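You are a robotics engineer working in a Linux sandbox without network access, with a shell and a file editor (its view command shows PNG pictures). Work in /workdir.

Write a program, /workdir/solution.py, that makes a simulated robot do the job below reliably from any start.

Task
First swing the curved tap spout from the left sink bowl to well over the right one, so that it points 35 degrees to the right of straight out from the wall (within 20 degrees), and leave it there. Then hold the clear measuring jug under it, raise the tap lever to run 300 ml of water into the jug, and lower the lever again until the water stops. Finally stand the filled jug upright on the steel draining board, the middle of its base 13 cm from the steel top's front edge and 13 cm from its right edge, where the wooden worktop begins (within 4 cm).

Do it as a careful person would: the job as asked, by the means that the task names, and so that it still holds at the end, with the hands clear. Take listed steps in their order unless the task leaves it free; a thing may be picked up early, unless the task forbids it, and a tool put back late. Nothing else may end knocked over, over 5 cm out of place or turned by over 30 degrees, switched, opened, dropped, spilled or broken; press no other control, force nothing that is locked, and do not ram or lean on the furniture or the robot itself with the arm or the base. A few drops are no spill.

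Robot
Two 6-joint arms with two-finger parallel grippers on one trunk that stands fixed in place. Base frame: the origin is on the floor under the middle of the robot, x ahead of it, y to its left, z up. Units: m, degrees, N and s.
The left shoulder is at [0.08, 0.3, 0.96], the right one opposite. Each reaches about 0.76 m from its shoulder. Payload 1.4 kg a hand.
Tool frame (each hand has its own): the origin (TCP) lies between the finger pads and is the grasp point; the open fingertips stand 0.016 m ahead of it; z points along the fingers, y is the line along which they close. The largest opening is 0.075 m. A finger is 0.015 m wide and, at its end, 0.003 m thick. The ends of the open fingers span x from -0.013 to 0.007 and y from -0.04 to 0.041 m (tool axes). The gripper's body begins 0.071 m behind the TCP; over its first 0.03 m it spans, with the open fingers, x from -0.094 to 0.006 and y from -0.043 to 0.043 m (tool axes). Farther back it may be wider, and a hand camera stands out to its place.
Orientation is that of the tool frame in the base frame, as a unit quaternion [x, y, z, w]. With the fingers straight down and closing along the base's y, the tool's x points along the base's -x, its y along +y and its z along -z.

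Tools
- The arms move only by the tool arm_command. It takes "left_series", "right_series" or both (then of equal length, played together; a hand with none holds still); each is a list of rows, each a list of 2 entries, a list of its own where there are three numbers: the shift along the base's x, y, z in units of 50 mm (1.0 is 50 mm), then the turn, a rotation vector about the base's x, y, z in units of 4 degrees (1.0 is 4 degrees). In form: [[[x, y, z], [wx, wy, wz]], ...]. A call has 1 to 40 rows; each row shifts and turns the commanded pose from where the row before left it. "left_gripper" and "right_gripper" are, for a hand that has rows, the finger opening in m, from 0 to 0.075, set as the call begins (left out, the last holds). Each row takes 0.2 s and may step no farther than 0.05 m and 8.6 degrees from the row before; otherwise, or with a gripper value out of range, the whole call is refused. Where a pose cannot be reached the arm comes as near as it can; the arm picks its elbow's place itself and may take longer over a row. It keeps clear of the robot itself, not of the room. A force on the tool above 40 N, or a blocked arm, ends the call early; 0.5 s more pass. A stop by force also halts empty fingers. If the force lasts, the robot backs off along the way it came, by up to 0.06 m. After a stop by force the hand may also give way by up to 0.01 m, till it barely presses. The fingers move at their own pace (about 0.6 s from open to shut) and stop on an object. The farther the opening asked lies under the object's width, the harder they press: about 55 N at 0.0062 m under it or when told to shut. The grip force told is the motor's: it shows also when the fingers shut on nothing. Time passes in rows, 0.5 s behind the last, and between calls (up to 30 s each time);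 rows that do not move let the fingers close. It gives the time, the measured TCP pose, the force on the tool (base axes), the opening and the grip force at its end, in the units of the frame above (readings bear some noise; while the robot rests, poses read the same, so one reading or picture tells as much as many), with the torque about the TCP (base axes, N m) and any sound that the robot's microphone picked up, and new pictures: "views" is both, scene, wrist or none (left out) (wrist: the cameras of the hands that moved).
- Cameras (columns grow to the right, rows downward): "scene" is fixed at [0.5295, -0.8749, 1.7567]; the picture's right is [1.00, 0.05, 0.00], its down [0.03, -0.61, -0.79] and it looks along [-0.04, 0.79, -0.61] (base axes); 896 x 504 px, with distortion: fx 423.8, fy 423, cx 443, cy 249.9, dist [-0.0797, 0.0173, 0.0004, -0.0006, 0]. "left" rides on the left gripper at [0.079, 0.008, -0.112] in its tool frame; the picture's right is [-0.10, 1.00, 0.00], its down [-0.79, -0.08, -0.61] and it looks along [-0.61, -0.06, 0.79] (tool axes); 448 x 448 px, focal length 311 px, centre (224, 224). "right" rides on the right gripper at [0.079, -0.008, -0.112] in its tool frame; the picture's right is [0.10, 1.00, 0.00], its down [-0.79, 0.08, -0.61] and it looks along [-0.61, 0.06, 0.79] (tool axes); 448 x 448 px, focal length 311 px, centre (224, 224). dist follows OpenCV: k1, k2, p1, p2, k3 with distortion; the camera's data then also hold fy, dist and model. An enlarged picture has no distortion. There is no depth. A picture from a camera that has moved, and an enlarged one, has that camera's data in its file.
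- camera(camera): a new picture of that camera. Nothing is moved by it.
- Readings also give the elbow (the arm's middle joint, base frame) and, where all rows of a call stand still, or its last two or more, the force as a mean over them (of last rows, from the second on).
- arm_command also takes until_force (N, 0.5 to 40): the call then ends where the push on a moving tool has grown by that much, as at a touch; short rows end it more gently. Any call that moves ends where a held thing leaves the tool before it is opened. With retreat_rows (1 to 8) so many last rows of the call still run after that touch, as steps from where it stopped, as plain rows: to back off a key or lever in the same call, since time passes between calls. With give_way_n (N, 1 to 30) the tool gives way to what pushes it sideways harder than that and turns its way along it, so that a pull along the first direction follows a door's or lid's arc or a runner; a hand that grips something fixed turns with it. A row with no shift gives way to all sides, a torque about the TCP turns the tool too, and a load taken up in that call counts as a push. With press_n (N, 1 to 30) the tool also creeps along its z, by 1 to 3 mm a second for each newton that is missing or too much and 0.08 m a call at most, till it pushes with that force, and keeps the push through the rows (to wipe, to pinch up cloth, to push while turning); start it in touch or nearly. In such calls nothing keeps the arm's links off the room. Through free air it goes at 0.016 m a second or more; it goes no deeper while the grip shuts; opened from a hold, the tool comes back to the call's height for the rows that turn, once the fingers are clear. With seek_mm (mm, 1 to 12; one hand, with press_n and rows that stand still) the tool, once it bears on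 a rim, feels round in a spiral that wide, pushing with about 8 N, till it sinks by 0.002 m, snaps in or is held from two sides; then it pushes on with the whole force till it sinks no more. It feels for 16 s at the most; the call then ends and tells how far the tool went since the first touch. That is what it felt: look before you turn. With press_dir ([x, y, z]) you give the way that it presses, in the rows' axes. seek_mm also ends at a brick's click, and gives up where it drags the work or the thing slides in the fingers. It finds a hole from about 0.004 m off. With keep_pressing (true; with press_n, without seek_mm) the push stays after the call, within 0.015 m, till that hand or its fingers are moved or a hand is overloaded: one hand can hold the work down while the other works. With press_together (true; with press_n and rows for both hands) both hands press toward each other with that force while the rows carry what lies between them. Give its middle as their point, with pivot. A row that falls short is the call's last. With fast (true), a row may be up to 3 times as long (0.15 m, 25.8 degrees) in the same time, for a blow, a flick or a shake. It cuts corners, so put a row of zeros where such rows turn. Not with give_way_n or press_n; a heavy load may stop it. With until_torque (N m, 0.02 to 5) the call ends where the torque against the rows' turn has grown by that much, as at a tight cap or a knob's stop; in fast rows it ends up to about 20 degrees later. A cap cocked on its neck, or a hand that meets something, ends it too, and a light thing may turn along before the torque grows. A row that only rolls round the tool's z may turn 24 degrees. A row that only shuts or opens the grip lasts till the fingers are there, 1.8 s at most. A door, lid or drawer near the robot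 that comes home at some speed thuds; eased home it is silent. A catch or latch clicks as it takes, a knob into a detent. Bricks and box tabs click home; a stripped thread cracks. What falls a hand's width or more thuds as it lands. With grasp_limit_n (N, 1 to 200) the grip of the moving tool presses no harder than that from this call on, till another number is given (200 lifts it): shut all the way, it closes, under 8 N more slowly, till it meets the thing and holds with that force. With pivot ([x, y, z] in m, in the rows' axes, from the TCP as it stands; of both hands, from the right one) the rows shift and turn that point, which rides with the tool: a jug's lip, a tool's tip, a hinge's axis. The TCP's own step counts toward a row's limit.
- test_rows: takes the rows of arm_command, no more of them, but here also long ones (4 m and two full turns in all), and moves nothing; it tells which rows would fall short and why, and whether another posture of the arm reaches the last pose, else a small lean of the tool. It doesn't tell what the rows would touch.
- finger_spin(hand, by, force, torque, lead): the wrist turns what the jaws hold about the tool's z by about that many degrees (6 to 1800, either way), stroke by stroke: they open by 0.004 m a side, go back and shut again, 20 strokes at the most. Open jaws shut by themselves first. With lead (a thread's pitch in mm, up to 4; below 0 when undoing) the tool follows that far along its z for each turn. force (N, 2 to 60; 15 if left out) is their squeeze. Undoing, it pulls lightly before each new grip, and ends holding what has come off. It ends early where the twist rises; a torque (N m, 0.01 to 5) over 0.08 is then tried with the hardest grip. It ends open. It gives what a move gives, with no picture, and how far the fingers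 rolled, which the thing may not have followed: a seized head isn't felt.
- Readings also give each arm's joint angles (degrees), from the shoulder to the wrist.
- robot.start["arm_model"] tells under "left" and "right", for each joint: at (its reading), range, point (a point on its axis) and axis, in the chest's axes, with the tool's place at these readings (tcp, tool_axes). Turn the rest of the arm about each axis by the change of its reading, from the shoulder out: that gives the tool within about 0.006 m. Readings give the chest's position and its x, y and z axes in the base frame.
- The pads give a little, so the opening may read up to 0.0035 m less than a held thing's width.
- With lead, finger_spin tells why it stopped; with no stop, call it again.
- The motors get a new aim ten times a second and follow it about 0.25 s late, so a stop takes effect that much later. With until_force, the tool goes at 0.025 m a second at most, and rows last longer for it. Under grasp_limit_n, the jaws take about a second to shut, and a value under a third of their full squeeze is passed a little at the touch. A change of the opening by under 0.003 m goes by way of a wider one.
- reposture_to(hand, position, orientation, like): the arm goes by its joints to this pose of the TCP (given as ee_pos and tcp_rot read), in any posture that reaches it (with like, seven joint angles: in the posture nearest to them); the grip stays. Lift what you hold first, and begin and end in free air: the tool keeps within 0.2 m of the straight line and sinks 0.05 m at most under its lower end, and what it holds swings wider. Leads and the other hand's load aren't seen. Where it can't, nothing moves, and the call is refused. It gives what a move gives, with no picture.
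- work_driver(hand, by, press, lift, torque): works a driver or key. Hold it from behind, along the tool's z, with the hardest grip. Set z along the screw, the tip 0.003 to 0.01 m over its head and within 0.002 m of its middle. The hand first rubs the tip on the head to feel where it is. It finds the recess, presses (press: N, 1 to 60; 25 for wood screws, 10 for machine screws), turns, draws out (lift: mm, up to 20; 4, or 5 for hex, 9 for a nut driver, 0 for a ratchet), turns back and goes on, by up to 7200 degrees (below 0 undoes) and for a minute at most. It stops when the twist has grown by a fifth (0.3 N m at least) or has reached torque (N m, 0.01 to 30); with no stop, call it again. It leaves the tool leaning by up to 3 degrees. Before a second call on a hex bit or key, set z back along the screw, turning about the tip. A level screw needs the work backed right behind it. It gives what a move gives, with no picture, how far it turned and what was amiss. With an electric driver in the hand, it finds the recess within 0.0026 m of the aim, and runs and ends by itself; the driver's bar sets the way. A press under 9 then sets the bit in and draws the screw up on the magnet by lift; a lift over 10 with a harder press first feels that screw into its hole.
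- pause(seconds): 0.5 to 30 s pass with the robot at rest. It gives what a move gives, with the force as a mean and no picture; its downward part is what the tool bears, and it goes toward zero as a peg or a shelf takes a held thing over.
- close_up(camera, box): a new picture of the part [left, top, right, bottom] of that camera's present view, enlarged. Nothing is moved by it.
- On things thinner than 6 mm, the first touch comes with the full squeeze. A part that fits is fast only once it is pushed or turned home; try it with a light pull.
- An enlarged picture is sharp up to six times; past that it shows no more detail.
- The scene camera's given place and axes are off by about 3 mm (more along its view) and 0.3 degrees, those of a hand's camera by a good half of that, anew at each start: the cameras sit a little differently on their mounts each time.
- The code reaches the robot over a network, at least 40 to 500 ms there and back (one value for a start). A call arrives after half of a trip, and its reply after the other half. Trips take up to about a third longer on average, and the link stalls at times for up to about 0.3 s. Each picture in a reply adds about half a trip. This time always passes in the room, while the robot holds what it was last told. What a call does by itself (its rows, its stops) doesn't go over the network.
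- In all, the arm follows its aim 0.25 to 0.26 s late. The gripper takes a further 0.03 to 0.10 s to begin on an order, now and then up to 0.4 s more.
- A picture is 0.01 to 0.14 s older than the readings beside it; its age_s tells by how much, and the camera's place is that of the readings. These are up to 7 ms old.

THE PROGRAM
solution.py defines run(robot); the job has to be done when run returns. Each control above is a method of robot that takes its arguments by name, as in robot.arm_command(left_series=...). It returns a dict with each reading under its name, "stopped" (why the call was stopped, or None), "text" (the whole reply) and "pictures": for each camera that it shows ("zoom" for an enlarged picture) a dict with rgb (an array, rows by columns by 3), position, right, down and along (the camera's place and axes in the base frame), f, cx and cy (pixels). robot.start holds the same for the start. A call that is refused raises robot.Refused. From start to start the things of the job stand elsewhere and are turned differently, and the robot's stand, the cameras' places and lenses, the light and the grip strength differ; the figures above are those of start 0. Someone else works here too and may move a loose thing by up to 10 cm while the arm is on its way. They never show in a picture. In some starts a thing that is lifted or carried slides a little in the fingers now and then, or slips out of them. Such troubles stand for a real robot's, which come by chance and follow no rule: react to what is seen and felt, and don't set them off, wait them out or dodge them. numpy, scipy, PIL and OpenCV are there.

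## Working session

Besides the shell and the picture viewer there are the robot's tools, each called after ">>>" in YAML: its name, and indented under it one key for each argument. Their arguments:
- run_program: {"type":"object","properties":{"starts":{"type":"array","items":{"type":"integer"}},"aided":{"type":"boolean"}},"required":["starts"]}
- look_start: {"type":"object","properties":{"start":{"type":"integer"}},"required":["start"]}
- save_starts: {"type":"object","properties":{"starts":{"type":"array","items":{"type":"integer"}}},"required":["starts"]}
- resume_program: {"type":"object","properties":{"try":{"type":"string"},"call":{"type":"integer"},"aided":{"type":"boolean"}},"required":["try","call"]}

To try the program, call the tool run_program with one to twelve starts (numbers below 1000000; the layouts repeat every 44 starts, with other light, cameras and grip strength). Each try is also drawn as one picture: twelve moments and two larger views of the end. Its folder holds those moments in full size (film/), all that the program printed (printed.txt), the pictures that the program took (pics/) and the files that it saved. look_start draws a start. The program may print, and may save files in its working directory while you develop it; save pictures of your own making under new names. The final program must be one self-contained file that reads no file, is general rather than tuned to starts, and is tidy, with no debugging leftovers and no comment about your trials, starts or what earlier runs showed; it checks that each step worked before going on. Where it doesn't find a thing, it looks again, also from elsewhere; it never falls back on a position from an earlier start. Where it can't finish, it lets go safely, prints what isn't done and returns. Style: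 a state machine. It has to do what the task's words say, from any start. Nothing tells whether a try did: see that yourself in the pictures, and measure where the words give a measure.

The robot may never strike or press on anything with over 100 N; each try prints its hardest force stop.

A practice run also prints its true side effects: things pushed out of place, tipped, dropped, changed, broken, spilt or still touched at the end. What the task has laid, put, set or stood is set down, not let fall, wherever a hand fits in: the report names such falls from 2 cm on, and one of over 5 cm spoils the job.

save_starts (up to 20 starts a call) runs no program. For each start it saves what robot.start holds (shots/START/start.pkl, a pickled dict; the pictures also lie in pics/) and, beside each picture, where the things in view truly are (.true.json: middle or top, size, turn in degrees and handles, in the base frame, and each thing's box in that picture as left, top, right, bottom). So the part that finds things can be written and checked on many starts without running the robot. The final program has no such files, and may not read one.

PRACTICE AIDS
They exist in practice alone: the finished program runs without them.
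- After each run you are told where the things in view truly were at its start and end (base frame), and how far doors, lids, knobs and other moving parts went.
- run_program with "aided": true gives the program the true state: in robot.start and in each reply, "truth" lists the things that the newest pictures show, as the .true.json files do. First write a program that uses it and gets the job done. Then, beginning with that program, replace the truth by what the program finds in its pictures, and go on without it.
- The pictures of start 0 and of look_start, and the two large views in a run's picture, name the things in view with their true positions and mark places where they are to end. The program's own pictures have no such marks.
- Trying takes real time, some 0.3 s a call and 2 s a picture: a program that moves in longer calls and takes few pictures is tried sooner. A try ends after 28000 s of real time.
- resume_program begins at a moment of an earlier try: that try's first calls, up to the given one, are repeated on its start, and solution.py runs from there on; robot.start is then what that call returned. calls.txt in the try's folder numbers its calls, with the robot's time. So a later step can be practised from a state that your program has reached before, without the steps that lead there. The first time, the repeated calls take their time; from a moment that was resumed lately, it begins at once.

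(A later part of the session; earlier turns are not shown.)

>>> run_program:
  starts: [324,325,326,327,328,329,330,331,332,333,334]

```text
start 324: the program ran to its end; ended at 238 s after 115 calls; force stops 0; side effects: none; picture: runs/080_start324/film.png
truly, at the start (base frame, m): tap spout middle [0.753, 0.164, 1.173], turned to -45.0 degrees (shut 35.0, open -45.0); measuring jug middle [0.6, -0.46, 0.969], turned -8.0 degrees; steel draining board top [0.515, -0.37, 0.897], turned -90.0 degrees; power button middle [0.331, -0.564, 0.79], slid to -0.0 (shut 0.0, open 0.002)
truly, at the end (base frame, m): tap spout middle [0.747, 0.098, 1.173], turned to 34.4 degrees (shut 35.0, open -45.0); measuring jug middle [0.425, -0.412, 0.969], turned 141.0 degrees; steel draining board top [0.515, -0.37, 0.897], turned -90.0 degrees
truly, parts that move: tap spout turns from 35 (shut) to -45 (open) degrees: -45 at the start, -45 to 34.4 on the way, 34.4 at the end; power button slides from 0 (shut) to 2 (open) mm: -0 at the start, -0 to -0 on the way, -0 at the end; tap lever turns from 0 (shut) to 32 (open) degrees: 0 at the start, 0 to 18.4 on the way, -0 at the end; tap mixer knob turns from 0 (shut) to 60 (open) degrees: 0 at the start, -2.4 to 0 on the way, -2.3 at the end
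Done. Water seen in the jug: 297 ml.

start 325: the program ran to its end; ended at 187 s after 84 calls; force stops 0; side effects: none; picture: runs/080_start325/film.png
truly, at the start (base frame, m): tap spout middle [0.753, 0.164, 1.173], turned to -45.0 degrees (shut 35.0, open -45.0); measuring jug middle [0.545, -0.418, 0.969], turned 180.0 degrees; steel draining board top [0.515, -0.37, 0.897], turned -90.0 degrees; power button middle [0.331, -0.564, 0.79], slid to -0.0 (shut 0.0, open 0.002)
truly, at the end (base frame, m): tap spout middle [0.747, 0.099, 1.173], turned to 34.0 degrees (shut 35.0, open -45.0); measuring jug middle [0.423, -0.412, 0.969], turned 140.0 degrees; steel draining board top [0.515, -0.37, 0.897], turned -90.0 degrees
truly, parts that move: tap spout turns from 35 (shut) to -45 (open) degrees: -45 at the start, -45 to 34 on the way, 34 at the end; power button slides from 0 (shut) to 2 (open) mm: -0 at the start, -0 to -0 on the way, -0 at the end; tap lever turns from 0 (shut) to 32 (open) degrees: 0 at the start, 0 to 18.9 on the way, -0 at the end; tap mixer knob turns from 0 (shut) to 60 (open) degrees: 0 at the start, -1.5 to 0.1 on the way, -1.4 at the end
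Done. Water seen in the jug: 295 ml.

start 326: the program ran to its end; ended at 171 s after 77 calls; force stops 0; side effects: none; picture: runs/080_start326/film.png
truly, at the start (base frame, m): tap spout middle [0.753, 0.164, 1.173], turned to -45.0 degrees (shut 35.0, open -45.0); measuring jug middle [0.447, -0.399, 0.969], turned -169.0 degrees; steel draining board top [0.515, -0.37, 0.897], turned -90.0 degrees; power button middle [0.331, -0.564, 0.79], slid to -0.0 (shut 0.0, open 0.002)
truly, at the end (base frame, m): tap spout middle [0.748, 0.098, 1.173], turned to 34.9 degrees (shut 35.0, open -45.0); measuring jug middle [0.424, -0.409, 0.969], turned 140.0 degrees; steel draining board top [0.515, -0.37, 0.897], turned -90.0 degrees
truly, parts that move: tap spout turns from 35 (shut) to -45 (open) degrees: -45 at the start, -45 to 34.9 on the way, 34.9 at the end; power button slides from 0 (shut) to 2 (open) mm: -0 at the start, -0 to -0 on the way, -0 at the end; tap lever turns from 0 (shut) to 32 (open) degrees: 0 at the start, 0 to 18.8 on the way, -0 at the end; tap mixer knob turns from 0 (shut) to 60 (open) degrees: 0 at the start, -1.2 to 0 on the way, -1.2 at the end
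Done. Water seen in the jug: 296 ml.

start 327: the program ran to its end; ended at 298 s after 115 calls; force stops 0; side effects: none; picture: runs/080_start327/film.png
truly, at the start (base frame, m): tap spout middle [0.753, 0.264, 1.173], turned to -45.0 degrees (shut 35.0, open -45.0); measuring jug middle [0.489, -0.384, 0.969], turned -17.0 degrees; steel draining board top [0.515, -0.27, 0.897], turned -90.0 degrees; power button middle [0.331, -0.463, 0.79], slid to -0.0 (shut 0.0, open 0.002); tumbler middle [0.52, -0.71, 0.946], turned -90.0 degrees
truly, at the end (base frame, m): tap spout middle [0.747, 0.199, 1.173], turned to 34.0 degrees (shut 35.0, open -45.0); measuring jug middle [0.423, -0.314, 0.969], turned 154.0 degrees; steel draining board top [0.515, -0.27, 0.897], turned -90.0 degrees; power button middle [0.331, -0.463, 0.79], slid to -0.0 (shut 0.0, open 0.002); tap lever middle [0.791, 0.287, 1.007], turned to -0.0 degrees (shut 0.0, open 32.0)
truly, parts that move: tap spout turns from 35 (shut) to -45 (open) degrees: -45 at the start, -45 to 34 on the way, 34 at the end; power button slides from 0 (shut) to 2 (open) mm: -0 at the start, -0 to -0 on the way, -0 at the end; tap lever turns from 0 (shut) to 32 (open) degrees: 0 at the start, 0 to 18.6 on the way, -0 at the end; tap mixer knob turns from 0 (shut) to 60 (open) degrees: 0 at the start, -1 to 0 on the way, -0.8 at the end
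Done. Water seen in the jug: 299 ml.

start 328: the program ran to its end; ended at 237 s after 102 calls; force stops 0; side effects: none; picture: runs/080_start328/film.png
truly, at the start (base frame, m): tap spout middle [0.753, 0.164, 1.173], turned to -45.0 degrees (shut 35.0, open -45.0); measuring jug middle [0.505, -0.315, 0.969], turned -140.0 degrees; steel draining board top [0.515, -0.37, 0.897], turned -90.0 degrees; power button middle [0.331, -0.564, 0.79], slid to -0.0 (shut 0.0, open 0.002)
truly, at the end (base frame, m): tap spout middle [0.747, 0.098, 1.173], turned to 34.6 degrees (shut 35.0, open -45.0); measuring jug middle [0.422, -0.413, 0.969], turned 140.0 degrees; steel draining board top [0.515, -0.37, 0.897], turned -90.0 degrees
truly, parts that move: tap spout turns from 35 (shut) to -45 (open) degrees: -45 at the start, -45 to 34.6 on the way, 34.6 at the end; power button slides from 0 (shut) to 2 (open) mm: -0 at the start, -0 to -0 on the way, -0 at the end; tap lever turns from 0 (shut) to 32 (open) degrees: 0 at the start, 0 to 18.8 on the way, -0 at the end; tap mixer knob turns from 0 (shut) to 60 (open) degrees: 0 at the start, -1.8 to 0 on the way, -1.7 at the end
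Done. Water seen in the jug: 295 ml.

start 329: the program ran to its end; ended at 288 s after 114 calls; force stops 0; side effects: none; picture: runs/080_start329/film.png
truly, at the start (base frame, m): tap spout middle [0.753, 0.164, 1.173], turned to -45.0 degrees (shut 35.0, open -45.0); measuring jug middle [0.613, -0.486, 0.971], turned -8.0 degrees; steel draining board top [0.515, -0.37, 0.897], turned -90.0 degrees; power button middle [0.331, -0.564, 0.79], slid to -0.0 (shut 0.0, open 0.002)
truly, at the end (base frame, m): tap spout middle [0.747, 0.098, 1.173], turned to 34.2 degrees (shut 35.0, open -45.0); measuring jug middle [0.42, -0.411, 0.969], turned 140.0 degrees; steel draining board top [0.515, -0.37, 0.897], turned -90.0 degrees
truly, parts that move: tap spout turns from 35 (shut) to -45 (open) degrees: -45 at the start, -45 to 34.2 on the way, 34.2 at the end; power button slides from 0 (shut) to 2 (open) mm: -0 at the start, -0 to -0 on the way, -0 at the end; tap lever turns from 0 (shut) to 32 (open) degrees: 0 at the start, 0 to 18.5 on the way, -0 at the end; tap mixer knob turns from 0 (shut) to 60 (open) degrees: 0 at the start, -1.7 to 0 on the way, -1.7 at the end
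Done. Water seen in the jug: 304 ml.

start 330: the program ran to its end; ended at 230 s after 108 calls; force stops 0; side effects: none; picture: runs/080_start330/film.png
truly, at the start (base frame, m): tap spout middle [0.753, 0.264, 1.173], turned to -45.0 degrees (shut 35.0, open -45.0); measuring jug middle [0.531, -0.181, 0.969], turned 32.0 degrees; steel draining board top [0.515, -0.27, 0.897], turned -90.0 degrees; power button middle [0.331, -0.463, 0.79], slid to -0.0 (shut 0.0, open 0.002); tumbler middle [0.52, -0.71, 0.946], turned -90.0 degrees
truly, at the end (base frame, m): tap spout middle [0.748, 0.198, 1.173], turned to 35.1 degrees (shut 35.0, open -45.0); measuring jug middle [0.424, -0.316, 0.969], turned 156.0 degrees; tap lever middle [0.792, 0.287, 1.007], turned to -0.0 degrees (shut 0.0, open 32.0)
truly, parts that move: tap spout turns from 35 (shut) to -45 (open) degrees: -45 at the start, -45 to 35.1 on the way, 35.1 at the end; power button slides from 0 (shut) to 2 (open) mm: -0 at the start, -0 to -0 on the way, -0 at the end; tap lever turns from 0 (shut) to 32 (open) degrees: 0 at the start, 0 to 19 on the way, -0 at the end; tap mixer knob turns from 0 (shut) to 60 (open) degrees: 0 at the start, -1.9 to 0 on the way, -1.9 at the end
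Done. Water seen in the jug: 295 ml.

start 331: the program ran to its end; ended at 332 s after 141 calls; force stops 0; side effects: none; picture: runs/080_start331/film.png
truly, at the start (base frame, m): tap spout middle [0.753, 0.364, 1.173], turned to -45.0 degrees (shut 35.0, open -45.0); measuring jug middle [0.572, -0.264, 0.969], turned -95.0 degrees; steel draining board top [0.515, -0.17, 0.897], turned -90.0 degrees; power button middle [0.331, -0.363, 0.79], slid to -0.0 (shut 0.0, open 0.002)
truly, at the end (base frame, m): tap spout middle [0.747, 0.299, 1.173], turned to 33.1 degrees (shut 35.0, open -45.0); measuring jug middle [0.423, -0.221, 0.969], turned 170.0 degrees; steel draining board top [0.515, -0.17, 0.897], turned -90.0 degrees; tap lever middle [0.791, 0.387, 1.007], turned to -0.0 degrees (shut 0.0, open 32.0)
truly, parts that move: tap spout turns from 35 (shut) to -45 (open) degrees: -45 at the start, -45 to 33.1 on the way, 33.1 at the end; power button slides from 0 (shut) to 2 (open) mm: -0 at the start, -0 to -0 on the way, -0 at the end; tap lever turns from 0 (shut) to 32 (open) degrees: 0 at the start, 0 to 19.2 on the way, -0 at the end; tap mixer knob turns from 0 (shut) to 60 (open) degrees: 0 at the start, -1.8 to 0.1 on the way, -1.8 at the end
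Done. Water seen in the jug: 305 ml.

start 332: the program ran to its end; ended at 199 s after 92 calls; force stops 0; side effects: none; picture: runs/080_start332/film.png
truly, at the start (base frame, m): tap spout middle [0.753, 0.164, 1.173], turned to -45.0 degrees (shut 35.0, open -45.0); measuring jug middle [0.553, -0.342, 0.969], turned 75.0 degrees; steel draining board top [0.515, -0.37, 0.897], turned -90.0 degrees; power button middle [0.331, -0.564, 0.79], slid to -0.0 (shut 0.0, open 0.002)
truly, at the end (base frame, m): tap spout middle [0.747, 0.099, 1.173], turned to 33.8 degrees (shut 35.0, open -45.0); measuring jug middle [0.426, -0.411, 0.969], turned 141.0 degrees
truly, parts that move: tap spout turns from 35 (shut) to -45 (open) degrees: -45 at the start, -45 to 33.8 on the way, 33.8 at the end; power button slides from 0 (shut) to 2 (open) mm: -0 at the start, -0 to -0 on the way, -0 at the end; tap lever turns from 0 (shut) to 32 (open) degrees: 0 at the start, 0 to 18.5 on the way, -0 at the end; tap mixer knob turns from 0 (shut) to 60 (open) degrees: 0 at the start, -2 to 0 on the way, -1.8 at the end
Done. Water seen in the jug: 297 ml.

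start 333: the program ran to its end; ended at 253 s after 109 calls; force stops 0; side effects: none; picture: runs/080_start333/film.png
truly, at the start (base frame, m): tap spout middle [0.753, 0.164, 1.173], turned to -45.0 degrees (shut 35.0, open -45.0); measuring jug middle [0.417, -0.443, 0.969], turned -11.0 degrees; steel draining board top [0.515, -0.37, 0.897], turned -90.0 degrees; power button middle [0.331, -0.564, 0.79], slid to -0.0 (shut 0.0, open 0.002)
truly, at the end (base frame, m): tap spout middle [0.748, 0.097, 1.173], turned to 36.3 degrees (shut 35.0, open -45.0); measuring jug middle [0.421, -0.41, 0.969], turned 141.0 degrees; steel draining board top [0.515, -0.37, 0.897], turned -90.0 degrees
truly, parts that move: tap spout turns from 35 (shut) to -45 (open) degrees: -45 at the start, -45 to 36.3 on the way, 36.3 at the end; power button slides from 0 (shut) to 2 (open) mm: -0 at the start, -0 to -0 on the way, -0 at the end; tap lever turns from 0 (shut) to 32 (open) degrees: 0 at the start, 0 to 18.9 on the way, -0 at the end; tap mixer knob turns from 0 (shut) to 60 (open) degrees: 0 at the start, -1.2 to 0 on the way, -1.1 at the end
Done. Water seen in the jug: 297 ml.

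start 334: the program ran to its end; ended at 208 s after 102 calls; force stops 0; side effects: none; picture: runs/080_start334/film.png
truly, at the start (base frame, m): tap spout middle [0.753, 0.164, 1.173], turned to -45.0 degrees (shut 35.0, open -45.0); measuring jug middle [0.578, -0.312, 0.969], turned 75.0 degrees; steel draining board top [0.515, -0.37, 0.897], turned -90.0 degrees; power button middle [0.331, -0.564, 0.79], slid to -0.0 (shut 0.0, open 0.002)
truly, at the end (base frame, m): tap spout middle [0.747, 0.098, 1.173], turned to 34.2 degrees (shut 35.0, open -45.0); measuring jug middle [0.421, -0.413, 0.969], turned 140.0 degrees; steel draining board top [0.515, -0.37, 0.897], turned -90.0 degrees
truly, parts that move: tap spout turns from 35 (shut) to -45 (open) degrees: -45 at the start, -45 to 34.2 on the way, 34.2 at the end; power button slides from 0 (shut) to 2 (open) mm: -0 at the start, -0 to -0 on the way, -0 at the end; tap lever turns from 0 (shut) to 32 (open) degrees: 0 at the start, 0 to 18.6 on the way, -0 at the end; tap mixer knob turns from 0 (shut) to 60 (open) degrees: 0 at the start, -1.2 to 0.1 on the way, -1.1 at the end
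Done. Water seen in the jug: 301 ml.
```

>>> run_program:
  starts: [335,336,337,338,339,340,341,342,343,344,345]

```text
start 335: the program ran to its end; ended at 238 s after 106 calls; force stops 0; side effects: none; picture: runs/081_start335/film.png
truly, at the start (base frame, m): tap spout middle [0.753, 0.364, 1.173], turned to -45.0 degrees (shut 35.0, open -45.0); measuring jug middle [0.48, -0.192, 0.969], turned 77.0 degrees; steel draining board top [0.515, -0.17, 0.897], turned -90.0 degrees; power button middle [0.331, -0.363, 0.79], slid to -0.0 (shut 0.0, open 0.002)
truly, at the end (base frame, m): tap spout middle [0.747, 0.299, 1.173], turned to 33.9 degrees (shut 35.0, open -45.0); measuring jug middle [0.422, -0.221, 0.969], turned 171.0 degrees; steel draining board top [0.515, -0.17, 0.897], turned -90.0 degrees; tap lever middle [0.791, 0.387, 1.007], turned to -0.0 degrees (shut 0.0, open 32.0)
truly, parts that move: tap spout turns from 35 (shut) to -45 (open) degrees: -45 at the start, -45 to 33.9 on the way, 33.9 at the end; power button slides from 0 (shut) to 2 (open) mm: -0 at the start, -0 to -0 on the way, -0 at the end; tap lever turns from 0 (shut) to 32 (open) degrees: 0 at the start, 0 to 18.6 on the way, -0 at the end; tap mixer knob turns from 0 (shut) to 60 (open) degrees: 0 at the start, -1.7 to 0.2 on the way, -1.6 at the end
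Done. Water seen in the jug: 300 ml.

start 336: the program ran to its end; ended at 215 s after 95 calls; force stops 0; side effects: none; picture: runs/081_start336/film.png
truly, at the start (base frame, m): tap spout middle [0.753, 0.114, 1.173], turned to -45.0 degrees (shut 35.0, open -45.0); measuring jug middle [0.594, -0.443, 0.969], turned -140.0 degrees; steel draining board top [0.515, -0.42, 0.897], turned -90.0 degrees; power button middle [0.331, -0.614, 0.79], slid to -0.0 (shut 0.0, open 0.002)
truly, at the end (base frame, m): tap spout middle [0.746, 0.05, 1.173], turned to 32.6 degrees (shut 35.0, open -45.0); measuring jug middle [0.42, -0.456, 0.969], turned 133.0 degrees; steel draining board top [0.515, -0.42, 0.897], turned -90.0 degrees
truly, parts that move: tap spout turns from 35 (shut) to -45 (open) degrees: -45 at the start, -45 to 32.6 on the way, 32.6 at the end; power button slides from 0 (shut) to 2 (open) mm: -0 at the start, -0 to -0 on the way, -0 at the end; tap lever turns from 0 (shut) to 32 (open) degrees: 0 at the start, 0 to 19 on the way, -0 at the end; tap mixer knob turns from 0 (shut) to 60 (open) degrees: 0 at the start, -1.1 to 0 on the way, -0.8 at the end
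Done. Water seen in the jug: 304 ml.

start 337: the program ran to its end; ended at 192 s after 85 calls; force stops 0; side effects: none; picture: runs/081_start337/film.png
truly, at the start (base frame, m): tap spout middle [0.753, 0.264, 1.173], turned to -45.0 degrees (shut 35.0, open -45.0); measuring jug middle [0.532, -0.24, 0.969], turned 145.0 degrees; steel draining board top [0.515, -0.27, 0.897], turned -90.0 degrees; power button middle [0.331, -0.463, 0.79], slid to -0.0 (shut 0.0, open 0.002); tumbler middle [0.52, -0.71, 0.946], turned -90.0 degrees
truly, at the end (base frame, m): tap spout middle [0.748, 0.198, 1.173], turned to 34.9 degrees (shut 35.0, open -45.0); measuring jug middle [0.422, -0.315, 0.969], turned 155.0 degrees; tap lever middle [0.791, 0.287, 1.007], turned to -0.0 degrees (shut 0.0, open 32.0)
truly, parts that move: tap spout turns from 35 (shut) to -45 (open) degrees: -45 at the start, -45 to 34.9 on the way, 34.9 at the end; power button slides from 0 (shut) to 2 (open) mm: -0 at the start, -0 to -0 on the way, -0 at the end; tap lever turns from 0 (shut) to 32 (open) degrees: 0 at the start, 0 to 18.3 on the way, -0 at the end; tap mixer knob turns from 0 (shut) to 60 (open) degrees: 0 at the start, -0.8 to 0.1 on the way, -0.8 at the end
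Done. Water seen in the jug: 301 ml.

start 338: the program ran to its end; ended at 179 s after 79 calls; force stops 0; side effects: none; picture: runs/081_start338/film.png
truly, at the start (base frame, m): tap spout middle [0.753, 0.164, 1.173], turned to -45.0 degrees (shut 35.0, open -45.0); measuring jug middle [0.414, -0.447, 0.969], turned 161.0 degrees; steel draining board top [0.515, -0.37, 0.897], turned -90.0 degrees; power button middle [0.331, -0.564, 0.79], slid to -0.0 (shut 0.0, open 0.002)
truly, at the end (base frame, m): tap spout middle [0.747, 0.099, 1.173], turned to 33.9 degrees (shut 35.0, open -45.0); measuring jug middle [0.424, -0.41, 0.969], turned 140.0 degrees; steel draining board top [0.515, -0.37, 0.897], turned -90.0 degrees
truly, parts that move: tap spout turns from 35 (shut) to -45 (open) degrees: -45 at the start, -45 to 33.9 on the way, 33.9 at the end; power button slides from 0 (shut) to 2 (open) mm: -0 at the start, -0 to -0 on the way, -0 at the end; tap lever turns from 0 (shut) to 32 (open) degrees: 0 at the start, 0 to 19.1 on the way, -0 at the end; tap mixer knob turns from 0 (shut) to 60 (open) degrees: 0 at the start, -1.2 to 0 on the way, -1.2 at the end
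Done. Water seen in the jug: 305 ml.

start 339: the program ran to its end; ended at 248 s after 107 calls; force stops 0; side effects: none; picture: runs/081_start339/film.png
truly, at the start (base frame, m): tap spout middle [0.753, 0.364, 1.173], turned to -45.0 degrees (shut 35.0, open -45.0); measuring jug middle [0.496, -0.14, 0.969], turned 36.0 degrees; steel draining board top [0.515, -0.17, 0.897], turned -90.0 degrees; power button middle [0.331, -0.363, 0.79], slid to -0.0 (shut 0.0, open 0.002); tumbler middle [0.52, -0.61, 0.946], turned -90.0 degrees
truly, at the end (base frame, m): tap spout middle [0.747, 0.299, 1.173], turned to 33.8 degrees (shut 35.0, open -45.0); measuring jug middle [0.421, -0.218, 0.969], turned 170.0 degrees; tap lever middle [0.791, 0.387, 1.007], turned to -0.0 degrees (shut 0.0, open 32.0)
truly, parts that move: tap spout turns from 35 (shut) to -45 (open) degrees: -45 at the start, -45 to 33.8 on the way, 33.8 at the end; power button slides from 0 (shut) to 2 (open) mm: -0 at the start, -0 to -0 on the way, -0 at the end; tap lever turns from 0 (shut) to 32 (open) degrees: 0 at the start, 0 to 18.8 on the way, -0 at the end; tap mixer knob turns from 0 (shut) to 60 (open) degrees: 0 at the start, -0.9 to 0 on the way, -0.9 at the end
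Done. Water seen in the jug: 298 ml.

start 340: the program ran to its end; ended at 306 s after 118 calls; force stops 0; side effects: none; picture: runs/081_start340/film.png
truly, at the start (base frame, m): tap spout middle [0.753, 0.114, 1.173], turned to -45.0 degrees (shut 35.0, open -45.0); measuring jug middle [0.539, -0.405, 0.969], turned -69.0 degrees; steel draining board top [0.515, -0.42, 0.897], turned -90.0 degrees; power button middle [0.331, -0.614, 0.79], slid to -0.0 (shut 0.0, open 0.002)
truly, at the end (base frame, m): tap spout middle [0.747, 0.049, 1.173], turned to 33.2 degrees (shut 35.0, open -45.0); measuring jug middle [0.426, -0.459, 0.969], turned 134.0 degrees; steel draining board top [0.515, -0.42, 0.897], turned -90.0 degrees
truly, parts that move: tap spout turns from 35 (shut) to -45 (open) degrees: -45 at the start, -45 to 33.2 on the way, 33.2 at the end; power button slides from 0 (shut) to 2 (open) mm: -0 at the start, -0 to -0 on the way, -0 at the end; tap lever turns from 0 (shut) to 32 (open) degrees: 0 at the start, 0 to 18.3 on the way, -0 at the end; tap mixer knob turns from 0 (shut) to 60 (open) degrees: 0 at the start, -1.9 to 0.2 on the way, -0.9 at the end
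Done. Water seen in the jug: 301 ml.

start 341: the program ran to its end; ended at 273 s after 121 calls; force stops 0; side effects: none; picture: runs/081_start341/film.png
truly, at the start (base frame, m): tap spout middle [0.753, 0.364, 1.173], turned to -45.0 degrees (shut 35.0, open -45.0); measuring jug middle [0.451, -0.108, 0.969], turned -76.0 degrees; power button middle [0.331, -0.363, 0.79], slid to -0.0 (shut 0.0, open 0.002); tumbler middle [0.52, -0.61, 0.946], turned -90.0 degrees; mug middle [0.48, -0.77, 0.947], turned 150.0 degrees
truly, at the end (base frame, m): tap spout middle [0.747, 0.299, 1.173], turned to 33.3 degrees (shut 35.0, open -45.0); measuring jug middle [0.422, -0.22, 0.969], turned 169.0 degrees; tap lever middle [0.79, 0.387, 1.007], turned to -0.0 degrees (shut 0.0, open 32.0)
truly, parts that move: tap spout turns from 35 (shut) to -45 (open) degrees: -45 at the start, -45 to 33.3 on the way, 33.3 at the end; power button slides from 0 (shut) to 2 (open) mm: -0 at the start, -0 to -0 on the way, -0 at the end; tap lever turns from 0 (shut) to 32 (open) degrees: 0 at the start, 0 to 18.6 on the way, -0 at the end; tap mixer knob turns from 0 (shut) to 60 (open) degrees: 0 at the start, -0.4 to 0.1 on the way, -0.4 at the end
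Done. Water seen in the jug: 301 ml.

start 342: the program ran to its end; ended at 218 s after 91 calls; force stops 0; side effects: none; picture: runs/081_start342/film.png
truly, at the start (base frame, m): tap spout middle [0.753, 0.164, 1.173], turned to -45.0 degrees (shut 35.0, open -45.0); measuring jug middle [0.451, -0.463, 0.969], turned 98.0 degrees; power button middle [0.331, -0.564, 0.79], slid to -0.0 (shut 0.0, open 0.002)
truly, at the end (base frame, m): tap spout middle [0.748, 0.097, 1.173], turned to 35.6 degrees (shut 35.0, open -45.0); measuring jug middle [0.424, -0.412, 0.969], turned 141.0 degrees; steel draining board top [0.515, -0.37, 0.897], turned -90.0 degrees
truly, parts that move: tap spout turns from 35 (shut) to -45 (open) degrees: -45 at the start, -45 to 35.6 on the way, 35.6 at the end; power button slides from 0 (shut) to 2 (open) mm: -0 at the start, -0 to -0 on the way, -0 at the end; tap lever turns from 0 (shut) to 32 (open) degrees: 0 at the start, 0 to 19 on the way, -0 at the end; tap mixer knob turns from 0 (shut) to 60 (open) degrees: 0 at the start, -2.1 to 0 on the way, -2 at the end
Done. Water seen in the jug: 299 ml.

start 343: the program ran to its end; ended at 255 s after 121 calls; force stops 0; side effects: none; picture: runs/081_start343/film.png
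truly, at the start (base frame, m): tap spout middle [0.753, 0.364, 1.173], turned to -45.0 degrees (shut 35.0, open -45.0); measuring jug middle [0.583, -0.175, 0.969], turned 28.0 degrees; steel draining board top [0.515, -0.17, 0.897], turned -90.0 degrees; power button middle [0.331, -0.363, 0.79], slid to -0.0 (shut 0.0, open 0.002); tumbler middle [0.52, -0.61, 0.946], turned -90.0 degrees; mug middle [0.48, -0.77, 0.947], turned 150.0 degrees
truly, at the end (base frame, m): tap spout middle [0.747, 0.299, 1.173], turned to 33.4 degrees (shut 35.0, open -45.0); measuring jug middle [0.422, -0.223, 0.969], turned 168.0 degrees; power button middle [0.331, -0.363, 0.79], slid to -0.0 (shut 0.0, open 0.002); tap lever middle [0.791, 0.387, 1.007], turned to -0.0 degrees (shut 0.0, open 32.0)
truly, parts that move: tap spout turns from 35 (shut) to -45 (open) degrees: -45 at the start, -45 to 33.4 on the way, 33.4 at the end; power button slides from 0 (shut) to 2 (open) mm: -0 at the start, -0 to -0 on the way, -0 at the end; tap lever turns from 0 (shut) to 32 (open) degrees: 0 at the start, 0 to 19.1 on the way, -0 at the end; tap mixer knob turns from 0 (shut) to 60 (open) degrees: 0 at the start, -1.9 to 0 on the way, -1.2 at the end
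Done. Water seen in the jug: 296 ml.

start 344: the program ran to its end; ended at 250 s after 117 calls; force stops 0; side effects: none; picture: runs/081_start344/film.png
truly, at the start (base frame, m): tap spout middle [0.753, 0.214, 1.173], turned to -45.0 degrees (shut 35.0, open -45.0); measuring jug middle [0.584, -0.427, 0.971], turned 33.0 degrees; steel draining board top [0.515, -0.32, 0.897], turned -90.0 degrees; power button middle [0.331, -0.514, 0.79], slid to -0.0 (shut 0.0, open 0.002)
truly, at the end (base frame, m): tap spout middle [0.747, 0.149, 1.173], turned to 34.0 degrees (shut 35.0, open -45.0); measuring jug middle [0.42, -0.364, 0.969], turned 148.0 degrees; steel draining board top [0.515, -0.32, 0.897], turned -90.0 degrees
truly, parts that move: tap spout turns from 35 (shut) to -45 (open) degrees: -45 at the start, -45 to 34 on the way, 34 at the end; power button slides from 0 (shut) to 2 (open) mm: -0 at the start, -0 to -0 on the way, -0 at the end; tap lever turns from 0 (shut) to 32 (open) degrees: 0 at the start, 0 to 18.6 on the way, -0 at the end; tap mixer knob turns from 0 (shut) to 60 (open) degrees: 0 at the start, -1.4 to 0 on the way, -1.4 at the end
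Done. Water seen in the jug: 297 ml.

start 345: the program ran to its end; ended at 266 s after 116 calls; force stops 0; side effects: none; picture: runs/081_start345/film.png
truly, at the start (base frame, m): tap spout middle [0.753, 0.264, 1.173], turned to -45.0 degrees (shut 35.0, open -45.0); measuring jug middle [0.488, -0.213, 0.969], turned -38.0 degrees; steel draining board top [0.515, -0.27, 0.897], turned -90.0 degrees; power button middle [0.331, -0.463, 0.79], slid to -0.0 (shut 0.0, open 0.002); tumbler middle [0.52, -0.71, 0.946], turned -90.0 degrees
truly, at the end (base frame, m): tap spout middle [0.748, 0.198, 1.173], turned to 35.4 degrees (shut 35.0, open -45.0); measuring jug middle [0.426, -0.315, 0.969], turned 156.0 degrees; steel draining board top [0.515, -0.27, 0.897], turned -90.0 degrees; power button middle [0.331, -0.463, 0.79], slid to -0.0 (shut 0.0, open 0.002); tap lever middle [0.791, 0.287, 1.007], turned to -0.0 degrees (shut 0.0, open 32.0)
truly, parts that move: tap spout turns from 35 (shut) to -45 (open) degrees: -45 at the start, -45 to 35.4 on the way, 35.4 at the end; power button slides from 0 (shut) to 2 (open) mm: -0 at the start, -0 to -0 on the way, -0 at the end; tap lever turns from 0 (shut) to 32 (open) degrees: 0 at the start, 0 to 18 on the way, -0 at the end; tap mixer knob turns from 0 (shut) to 60 (open) degrees: 0 at the start, -0.7 to 0.1 on the way, -0.7 at the end
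Done. Water seen in the jug: 301 ml.
```

```bash
cd /workdir && cat t60.py | head -50; cat cs.sh
```

```text
import sys,glob,cv2,numpy as np
ims=[]
for r in sorted(glob.glob(f'runs/{sys.argv[1]}*')):
    z=sorted(glob.glob(r+'/pics/*zoom.png'))
    if len(z)<3: continue
    im=cv2.imread(z[-2]).astype(np.float32)[::-1,::-1][:,10:150]
    im=cv2.resize(im,None,fx=1.6,fy=1.3,interpolation=cv2.INTER_CUBIC)
    red=cv2.GaussianBlur((im[...,2]-im[...,1])/(im.mean(-1)+20),(0,0),1.3); red=red-cv2.medianBlur(np.clip(red*300+100,0,255).astype(np.uint8),21).astype(np.float32)/300+1/3
    lo,hi=np.percentile(im,[3,99]); im=np.clip((im-lo)/(hi-lo)*255,0,255)
    im=np.clip(im+np.clip(red-.008,0,1)[...,None]*np.array([-1500,-1500,1500]),0,255).astype(np.uint8)
    cv2.putText(im,r[-3:],(160,570),0,.6,(0,255,255),2); ims.append(im)
while len(ims)%6: ims.append(0*ims[0])
cv2.imwrite('v/a.png',np.vstack([np.hstack(ims[i:i+6]) for i in range(0,len(ims),6)]))
for r in runs/$1*; do echo -n "${r##*start} "; awk '{printf "%s", ($4=="arm_command")?".":($4=="camera")?"c":($4=="close_up")?"Z":($4=="pause")?"P":"?"}' $r/calls.txt | cut -c17-; echo; done | grep .
```

View /workdir/runs/081_start345/film.png

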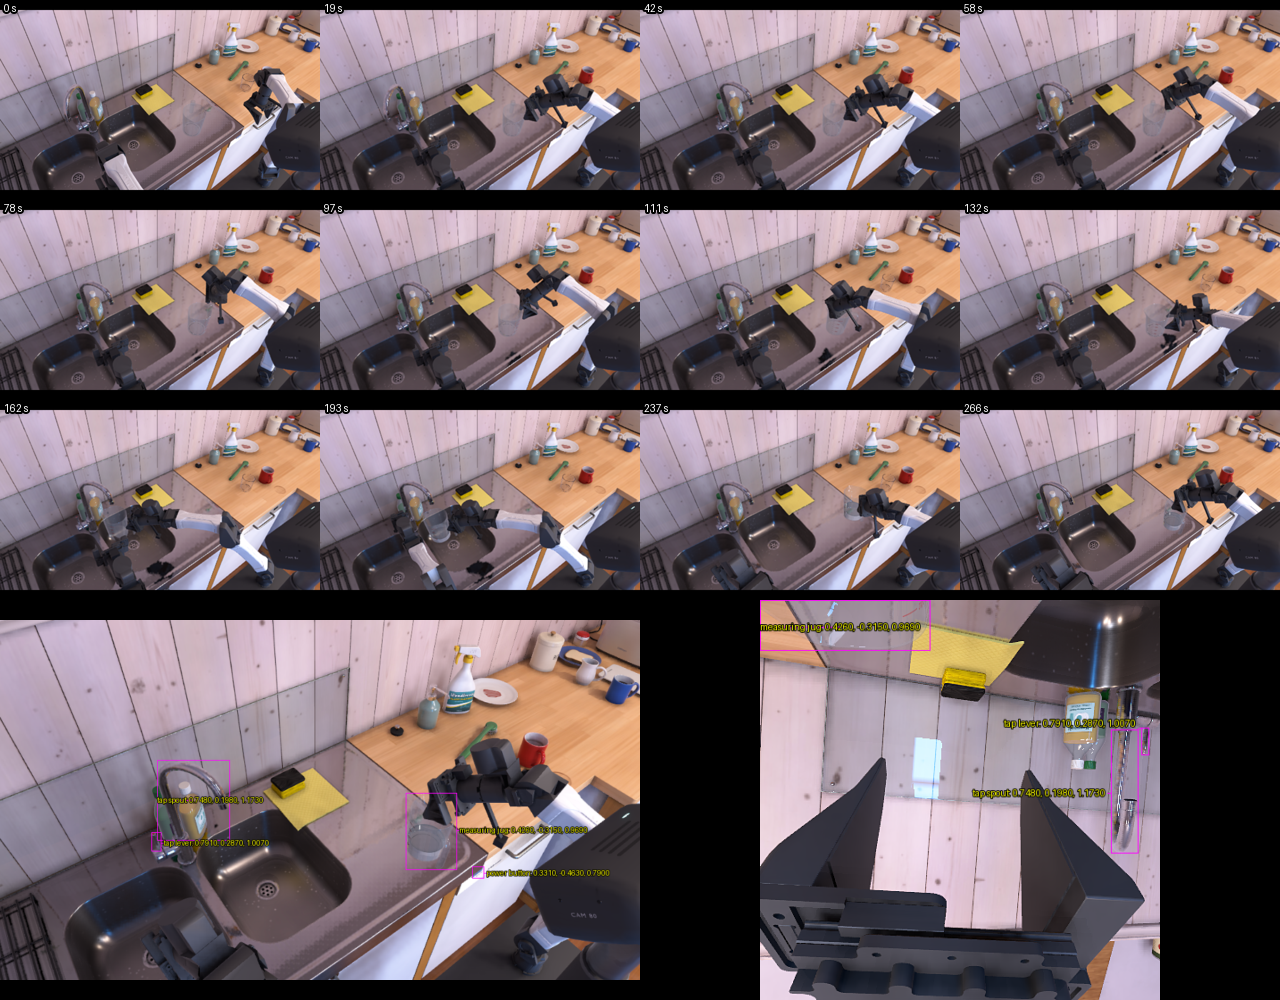

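```bash
cd /workdir; python3 t60.py 081; for p in 078 079 080 081; do sh cs.sh $p; done; cat runs/081_start345/printed.txt; sed -n 1,12p runs/081_start345/calls.txt | cut -c1-200
```

```text
302 .Z.cZ.cZ..c.c.c..c..c.c.c....PcZ.PcZ.PcZ....PcZ.c.c.......cZ.
303 .Z.cZ.cZ.........cZ.cZ..c.c.c..c..c.c.c....PcZ.PcZ.PcZ.PcZ....PcZ.c..c.......cZ.
304 .Z.cZ.cZ..........cZ.cZ.cZ.cZ..c.cc.c.......cZ.cZ...c.c.c..c..c.c.c....PcZ.PcZ.PcZ....PcZ.c.c........cZ.
305 .Z.cZ.cZ..........cZ.cZ...c.c.c....c..c.c.c....PcZ.PcZ.PcZ....PcZ.c..c.......cZ.
306 .c.Z.cZ.cZ.........cZ.cZ.........cZ.cZ..c.c.c..c..c.c.c....PcZ.PcZ.PcZ....PcZ.c.c.......cZ.
307 
308 .Z.cZ.cZ.........cZ.cZ...c.c.c...c..c.c.c......PcZ.PcZ.PcZ....PcZ.c.c.......cZ.
309 .Z.cZ.cZ.........cZ.cZ.........cZ.cZ...c.c.c..c..c.c.c.....c.c.......cZ.
310 c.Z.cZ.cZ...c.c.c.c..c.c.c....PcZ.PcZ.PcZ....PcZ.c.c.......cZ.
311 c.Z.cZ.cZ.........cZ.cZ..c.c.c..c..c.c.c....PcZ.PcZ.PcZ....PcZ.c.c.......cZ.
312 .Z.cZ.cZ.........cZ.cZ...c.c.c..c..c.c.c....PcZ.PcZ.PcZ....PcZ.c.c.......cZ.
313 .Z.cZ.cZ..c.c.c..c..c.c.c....PcZ.PcZ.PcZ....PcZ.c.c.......cZ.
314 c.Z.cZ.cZ.cZ.cZ.cZ..c.c.c..c..c.c.c....PcZ.PcZ.PcZ....PcZ.c.c.......cZ.
315 .Z.cZ.cZ..c.c.c..c..c.c.c....PcZ.PcZ.PcZ....PcZ.c.c.......cZ.
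316 .Z.cZ.cZ..c.c.cc.c.......cZ.cZ...c.c.c..c..c.c.c....PcZ.PcZ.PcZ.....PcZ.c.c........cZ.
317 .Z.cZ.cZ.........cZ.cZ.........cZ.cZ..c.c.c..c..c.c.c....PcZ.PcZ.PcZ....PcZ.c.c.......cZ.
318 .Z.cZ.cZ.........cZ.cZ.........cZ.cZ..c.c.c..c..c.c.c....PcZ.PcZ.PcZ.....PcZ.c.c.......cZ.
319 .Z.cZ.cZ.cZ.cZ.cZ.........cZ.cZ..c.c.c..c..c.c.c....PcZ.PcZ.PcZ....PcZ.c.c.......cZ.
320 .Z.cZ.cZ.........cZ.cZ..c.c.c...c..c.c.c.....PcZ.PcZ.PcZ....PcZ.c..c.......cZ.
321 c.Z.cZ.cZ.........cZ.cZ...c.c.c...c..c.c.c....PcZ.PcZ.PcZ....PcZ.c.c........cZ.
322 .Z.cZ.cZ...c.c.c..c..c.c.c......PcZ.PcZ.PcZ....PcZ.c.c.......cZ.
323 .Z.cZ.cZ.........cZ.cZ..c.c.c..c..c.c.c....PcZ.PcZ.PcZ....PcZ.c..c........cZ.
324 .Z.cZ.cZ.cZ.cZ.cZ..........cZ.cZ.........cZ.cZ..c.c.c..c..c.c.c....PcZ.PcZ.PcZ....PcZ.c.c.......cZ.
325 .Z.cZ.cZ.cZ.cZ...c.c.c..c..c.c.c....PcZ.PcZ.PcZ....PcZ.c.c.......cZ.
326 .Z.cZ.cZ..c.c.c..c..c.c.c....PcZ.PcZ.PcZ....PcZ.c.c.......cZ.
327 .Z.cZ.cZ..........cZ.cZ.cZ.cZ.cZ.........cZ.cZ..c.c.c..c..c.c.c....PcZ.PcZ.PcZ....PcZ.c.c.......cZ.
328 .Z.cZ.cZ...c.c.c..c..c.c.c....PcZ.PcZ.PcZ....PcZ.c.cc.c........cZ.cZ...c.c.c.......cZ.
329 .Z.cZ.cZ.cZ.cZ..........cZ.cZ.........cZ.cZ...c.c.c..c..c.c.c....PcZ.PcZ.PcZ....PcZ.c.c........cZ.
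330 .Z.cZ.cZ..........cZ.cZ.........cZ.cZ...c.c.c...c..c.c.c....PcZ.PcZ.PcZ....PcZ.c.c.......cZ.
331 .Z.cZ.cZ..........cZ.cZ...c.cc.c.......cZ.cZ..c.c.c..c..c.c.c.....PcZ.PcZ.PcPc....PcPc.c..c........cZ.cZ...c.PcZc.c.......cZ.
332 .Z.cZ.cZ..........cZ.cZ..c.c.c..c..c.c.c....PcZ.PcZ.PcZ....PcZ.c.c.......cZ.
333 .Z.cZ.cZ.........cZ.cZ.cZ.........cZ.cZ..c.c.c..c..c.c.c.....PcZ.PcZ.PcZ....PcZ.c.c.......cZ.
334 .Z.cZ.cZ.cZ.cZ.cZ.........cZ.cZ...c.c.c..c..c.c.c.....PcZ.PcZ.PcZ....PcZ.c.c.......cZ.
335 .Z.cZ.cZ.........cZ.cZ.........cZ.cZ..c.c.c..c..c.c.c....PcZ.PcZ.PcZ....PcZ.c..c.......cZ.
336 .Z.cZ.cZ..........cZ.cZ...c.c.c..c..c.c.c......PcZ.PcZ.PcZ....PcZ.c.c.......cZ.
337 .Z.cZ.cZ.cZ.cZ...c.c.c...c..c.c.c....PcZ.PcZ.PcZ....PcZ.c.c.......cZ.
338 .Z.cZ.cZ..c.c.c..c..c.c.c......PcZ.PcZ.PcZ....PcZ.c.c.......cZ.
339 .Z.cZ.cZ.........cZ.cZ.........cZ.cZ..c.c.c..c..c.c.c.....PcZ.PcZ.PcZ....PcZ.c..c.......cZ.
340 c.Z.cZ.cZ..........cZ.cZ.cZ.cZ.cZ..........cZ.cZ...c.c.c..c..c.c.c....PcZ.PcZ.PcZ....PcZ.c.c.......cZ.
341 .Z.cZ.cZ..........cZ.cZ..c.c.c..c..c.c.c......PcZ.PcZ.PcPc....PcPc.c..c........cZ.cZ...c.PcZc.c.......cZ.
342 .Z.cZ.cZ.........cZ.cZ..c.c.c..c..c.c.c....PcZ.PcZ.PcZ....PcZ.c.c.......cZ.
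343 .Z.cZ.cZ..........cZ.cZ.cZ.cZ...........cZ.cZ...c.c.c...c..c.c.c....PcZ.PcZ.PcZ.PcZ....PcZ.c..c.......cZ.
344 .Z.cZ.cZ..........cZ.cZ.cZ.cZ.cZ.........cZ.cZ...c.c.c...c..c.c.c....PcZ.PcZ.PcZ....PcZ.c.c.......cZ.
345 .Z.cZ.cZ.........cZ.cZ.cZ.cZ.........cZ.cZ..c.c.c....c..c..c.c.c....PcZ.PcZ.PcZ....PcZ.c.c.......cZ.
Done. Water seen in the jug: 301 ml.
1 0.2 s camera
2 4.5 s arm_command
3 4.9 s camera
4 11.8 s arm_command
5 12.1 s camera
6 19.0 s arm_command
7 19.2 s camera
8 22.3 s arm_command
9 22.7 s camera
10 25.6 s arm_command
11 27.1 s arm_command
12 34.9 s arm_command
```

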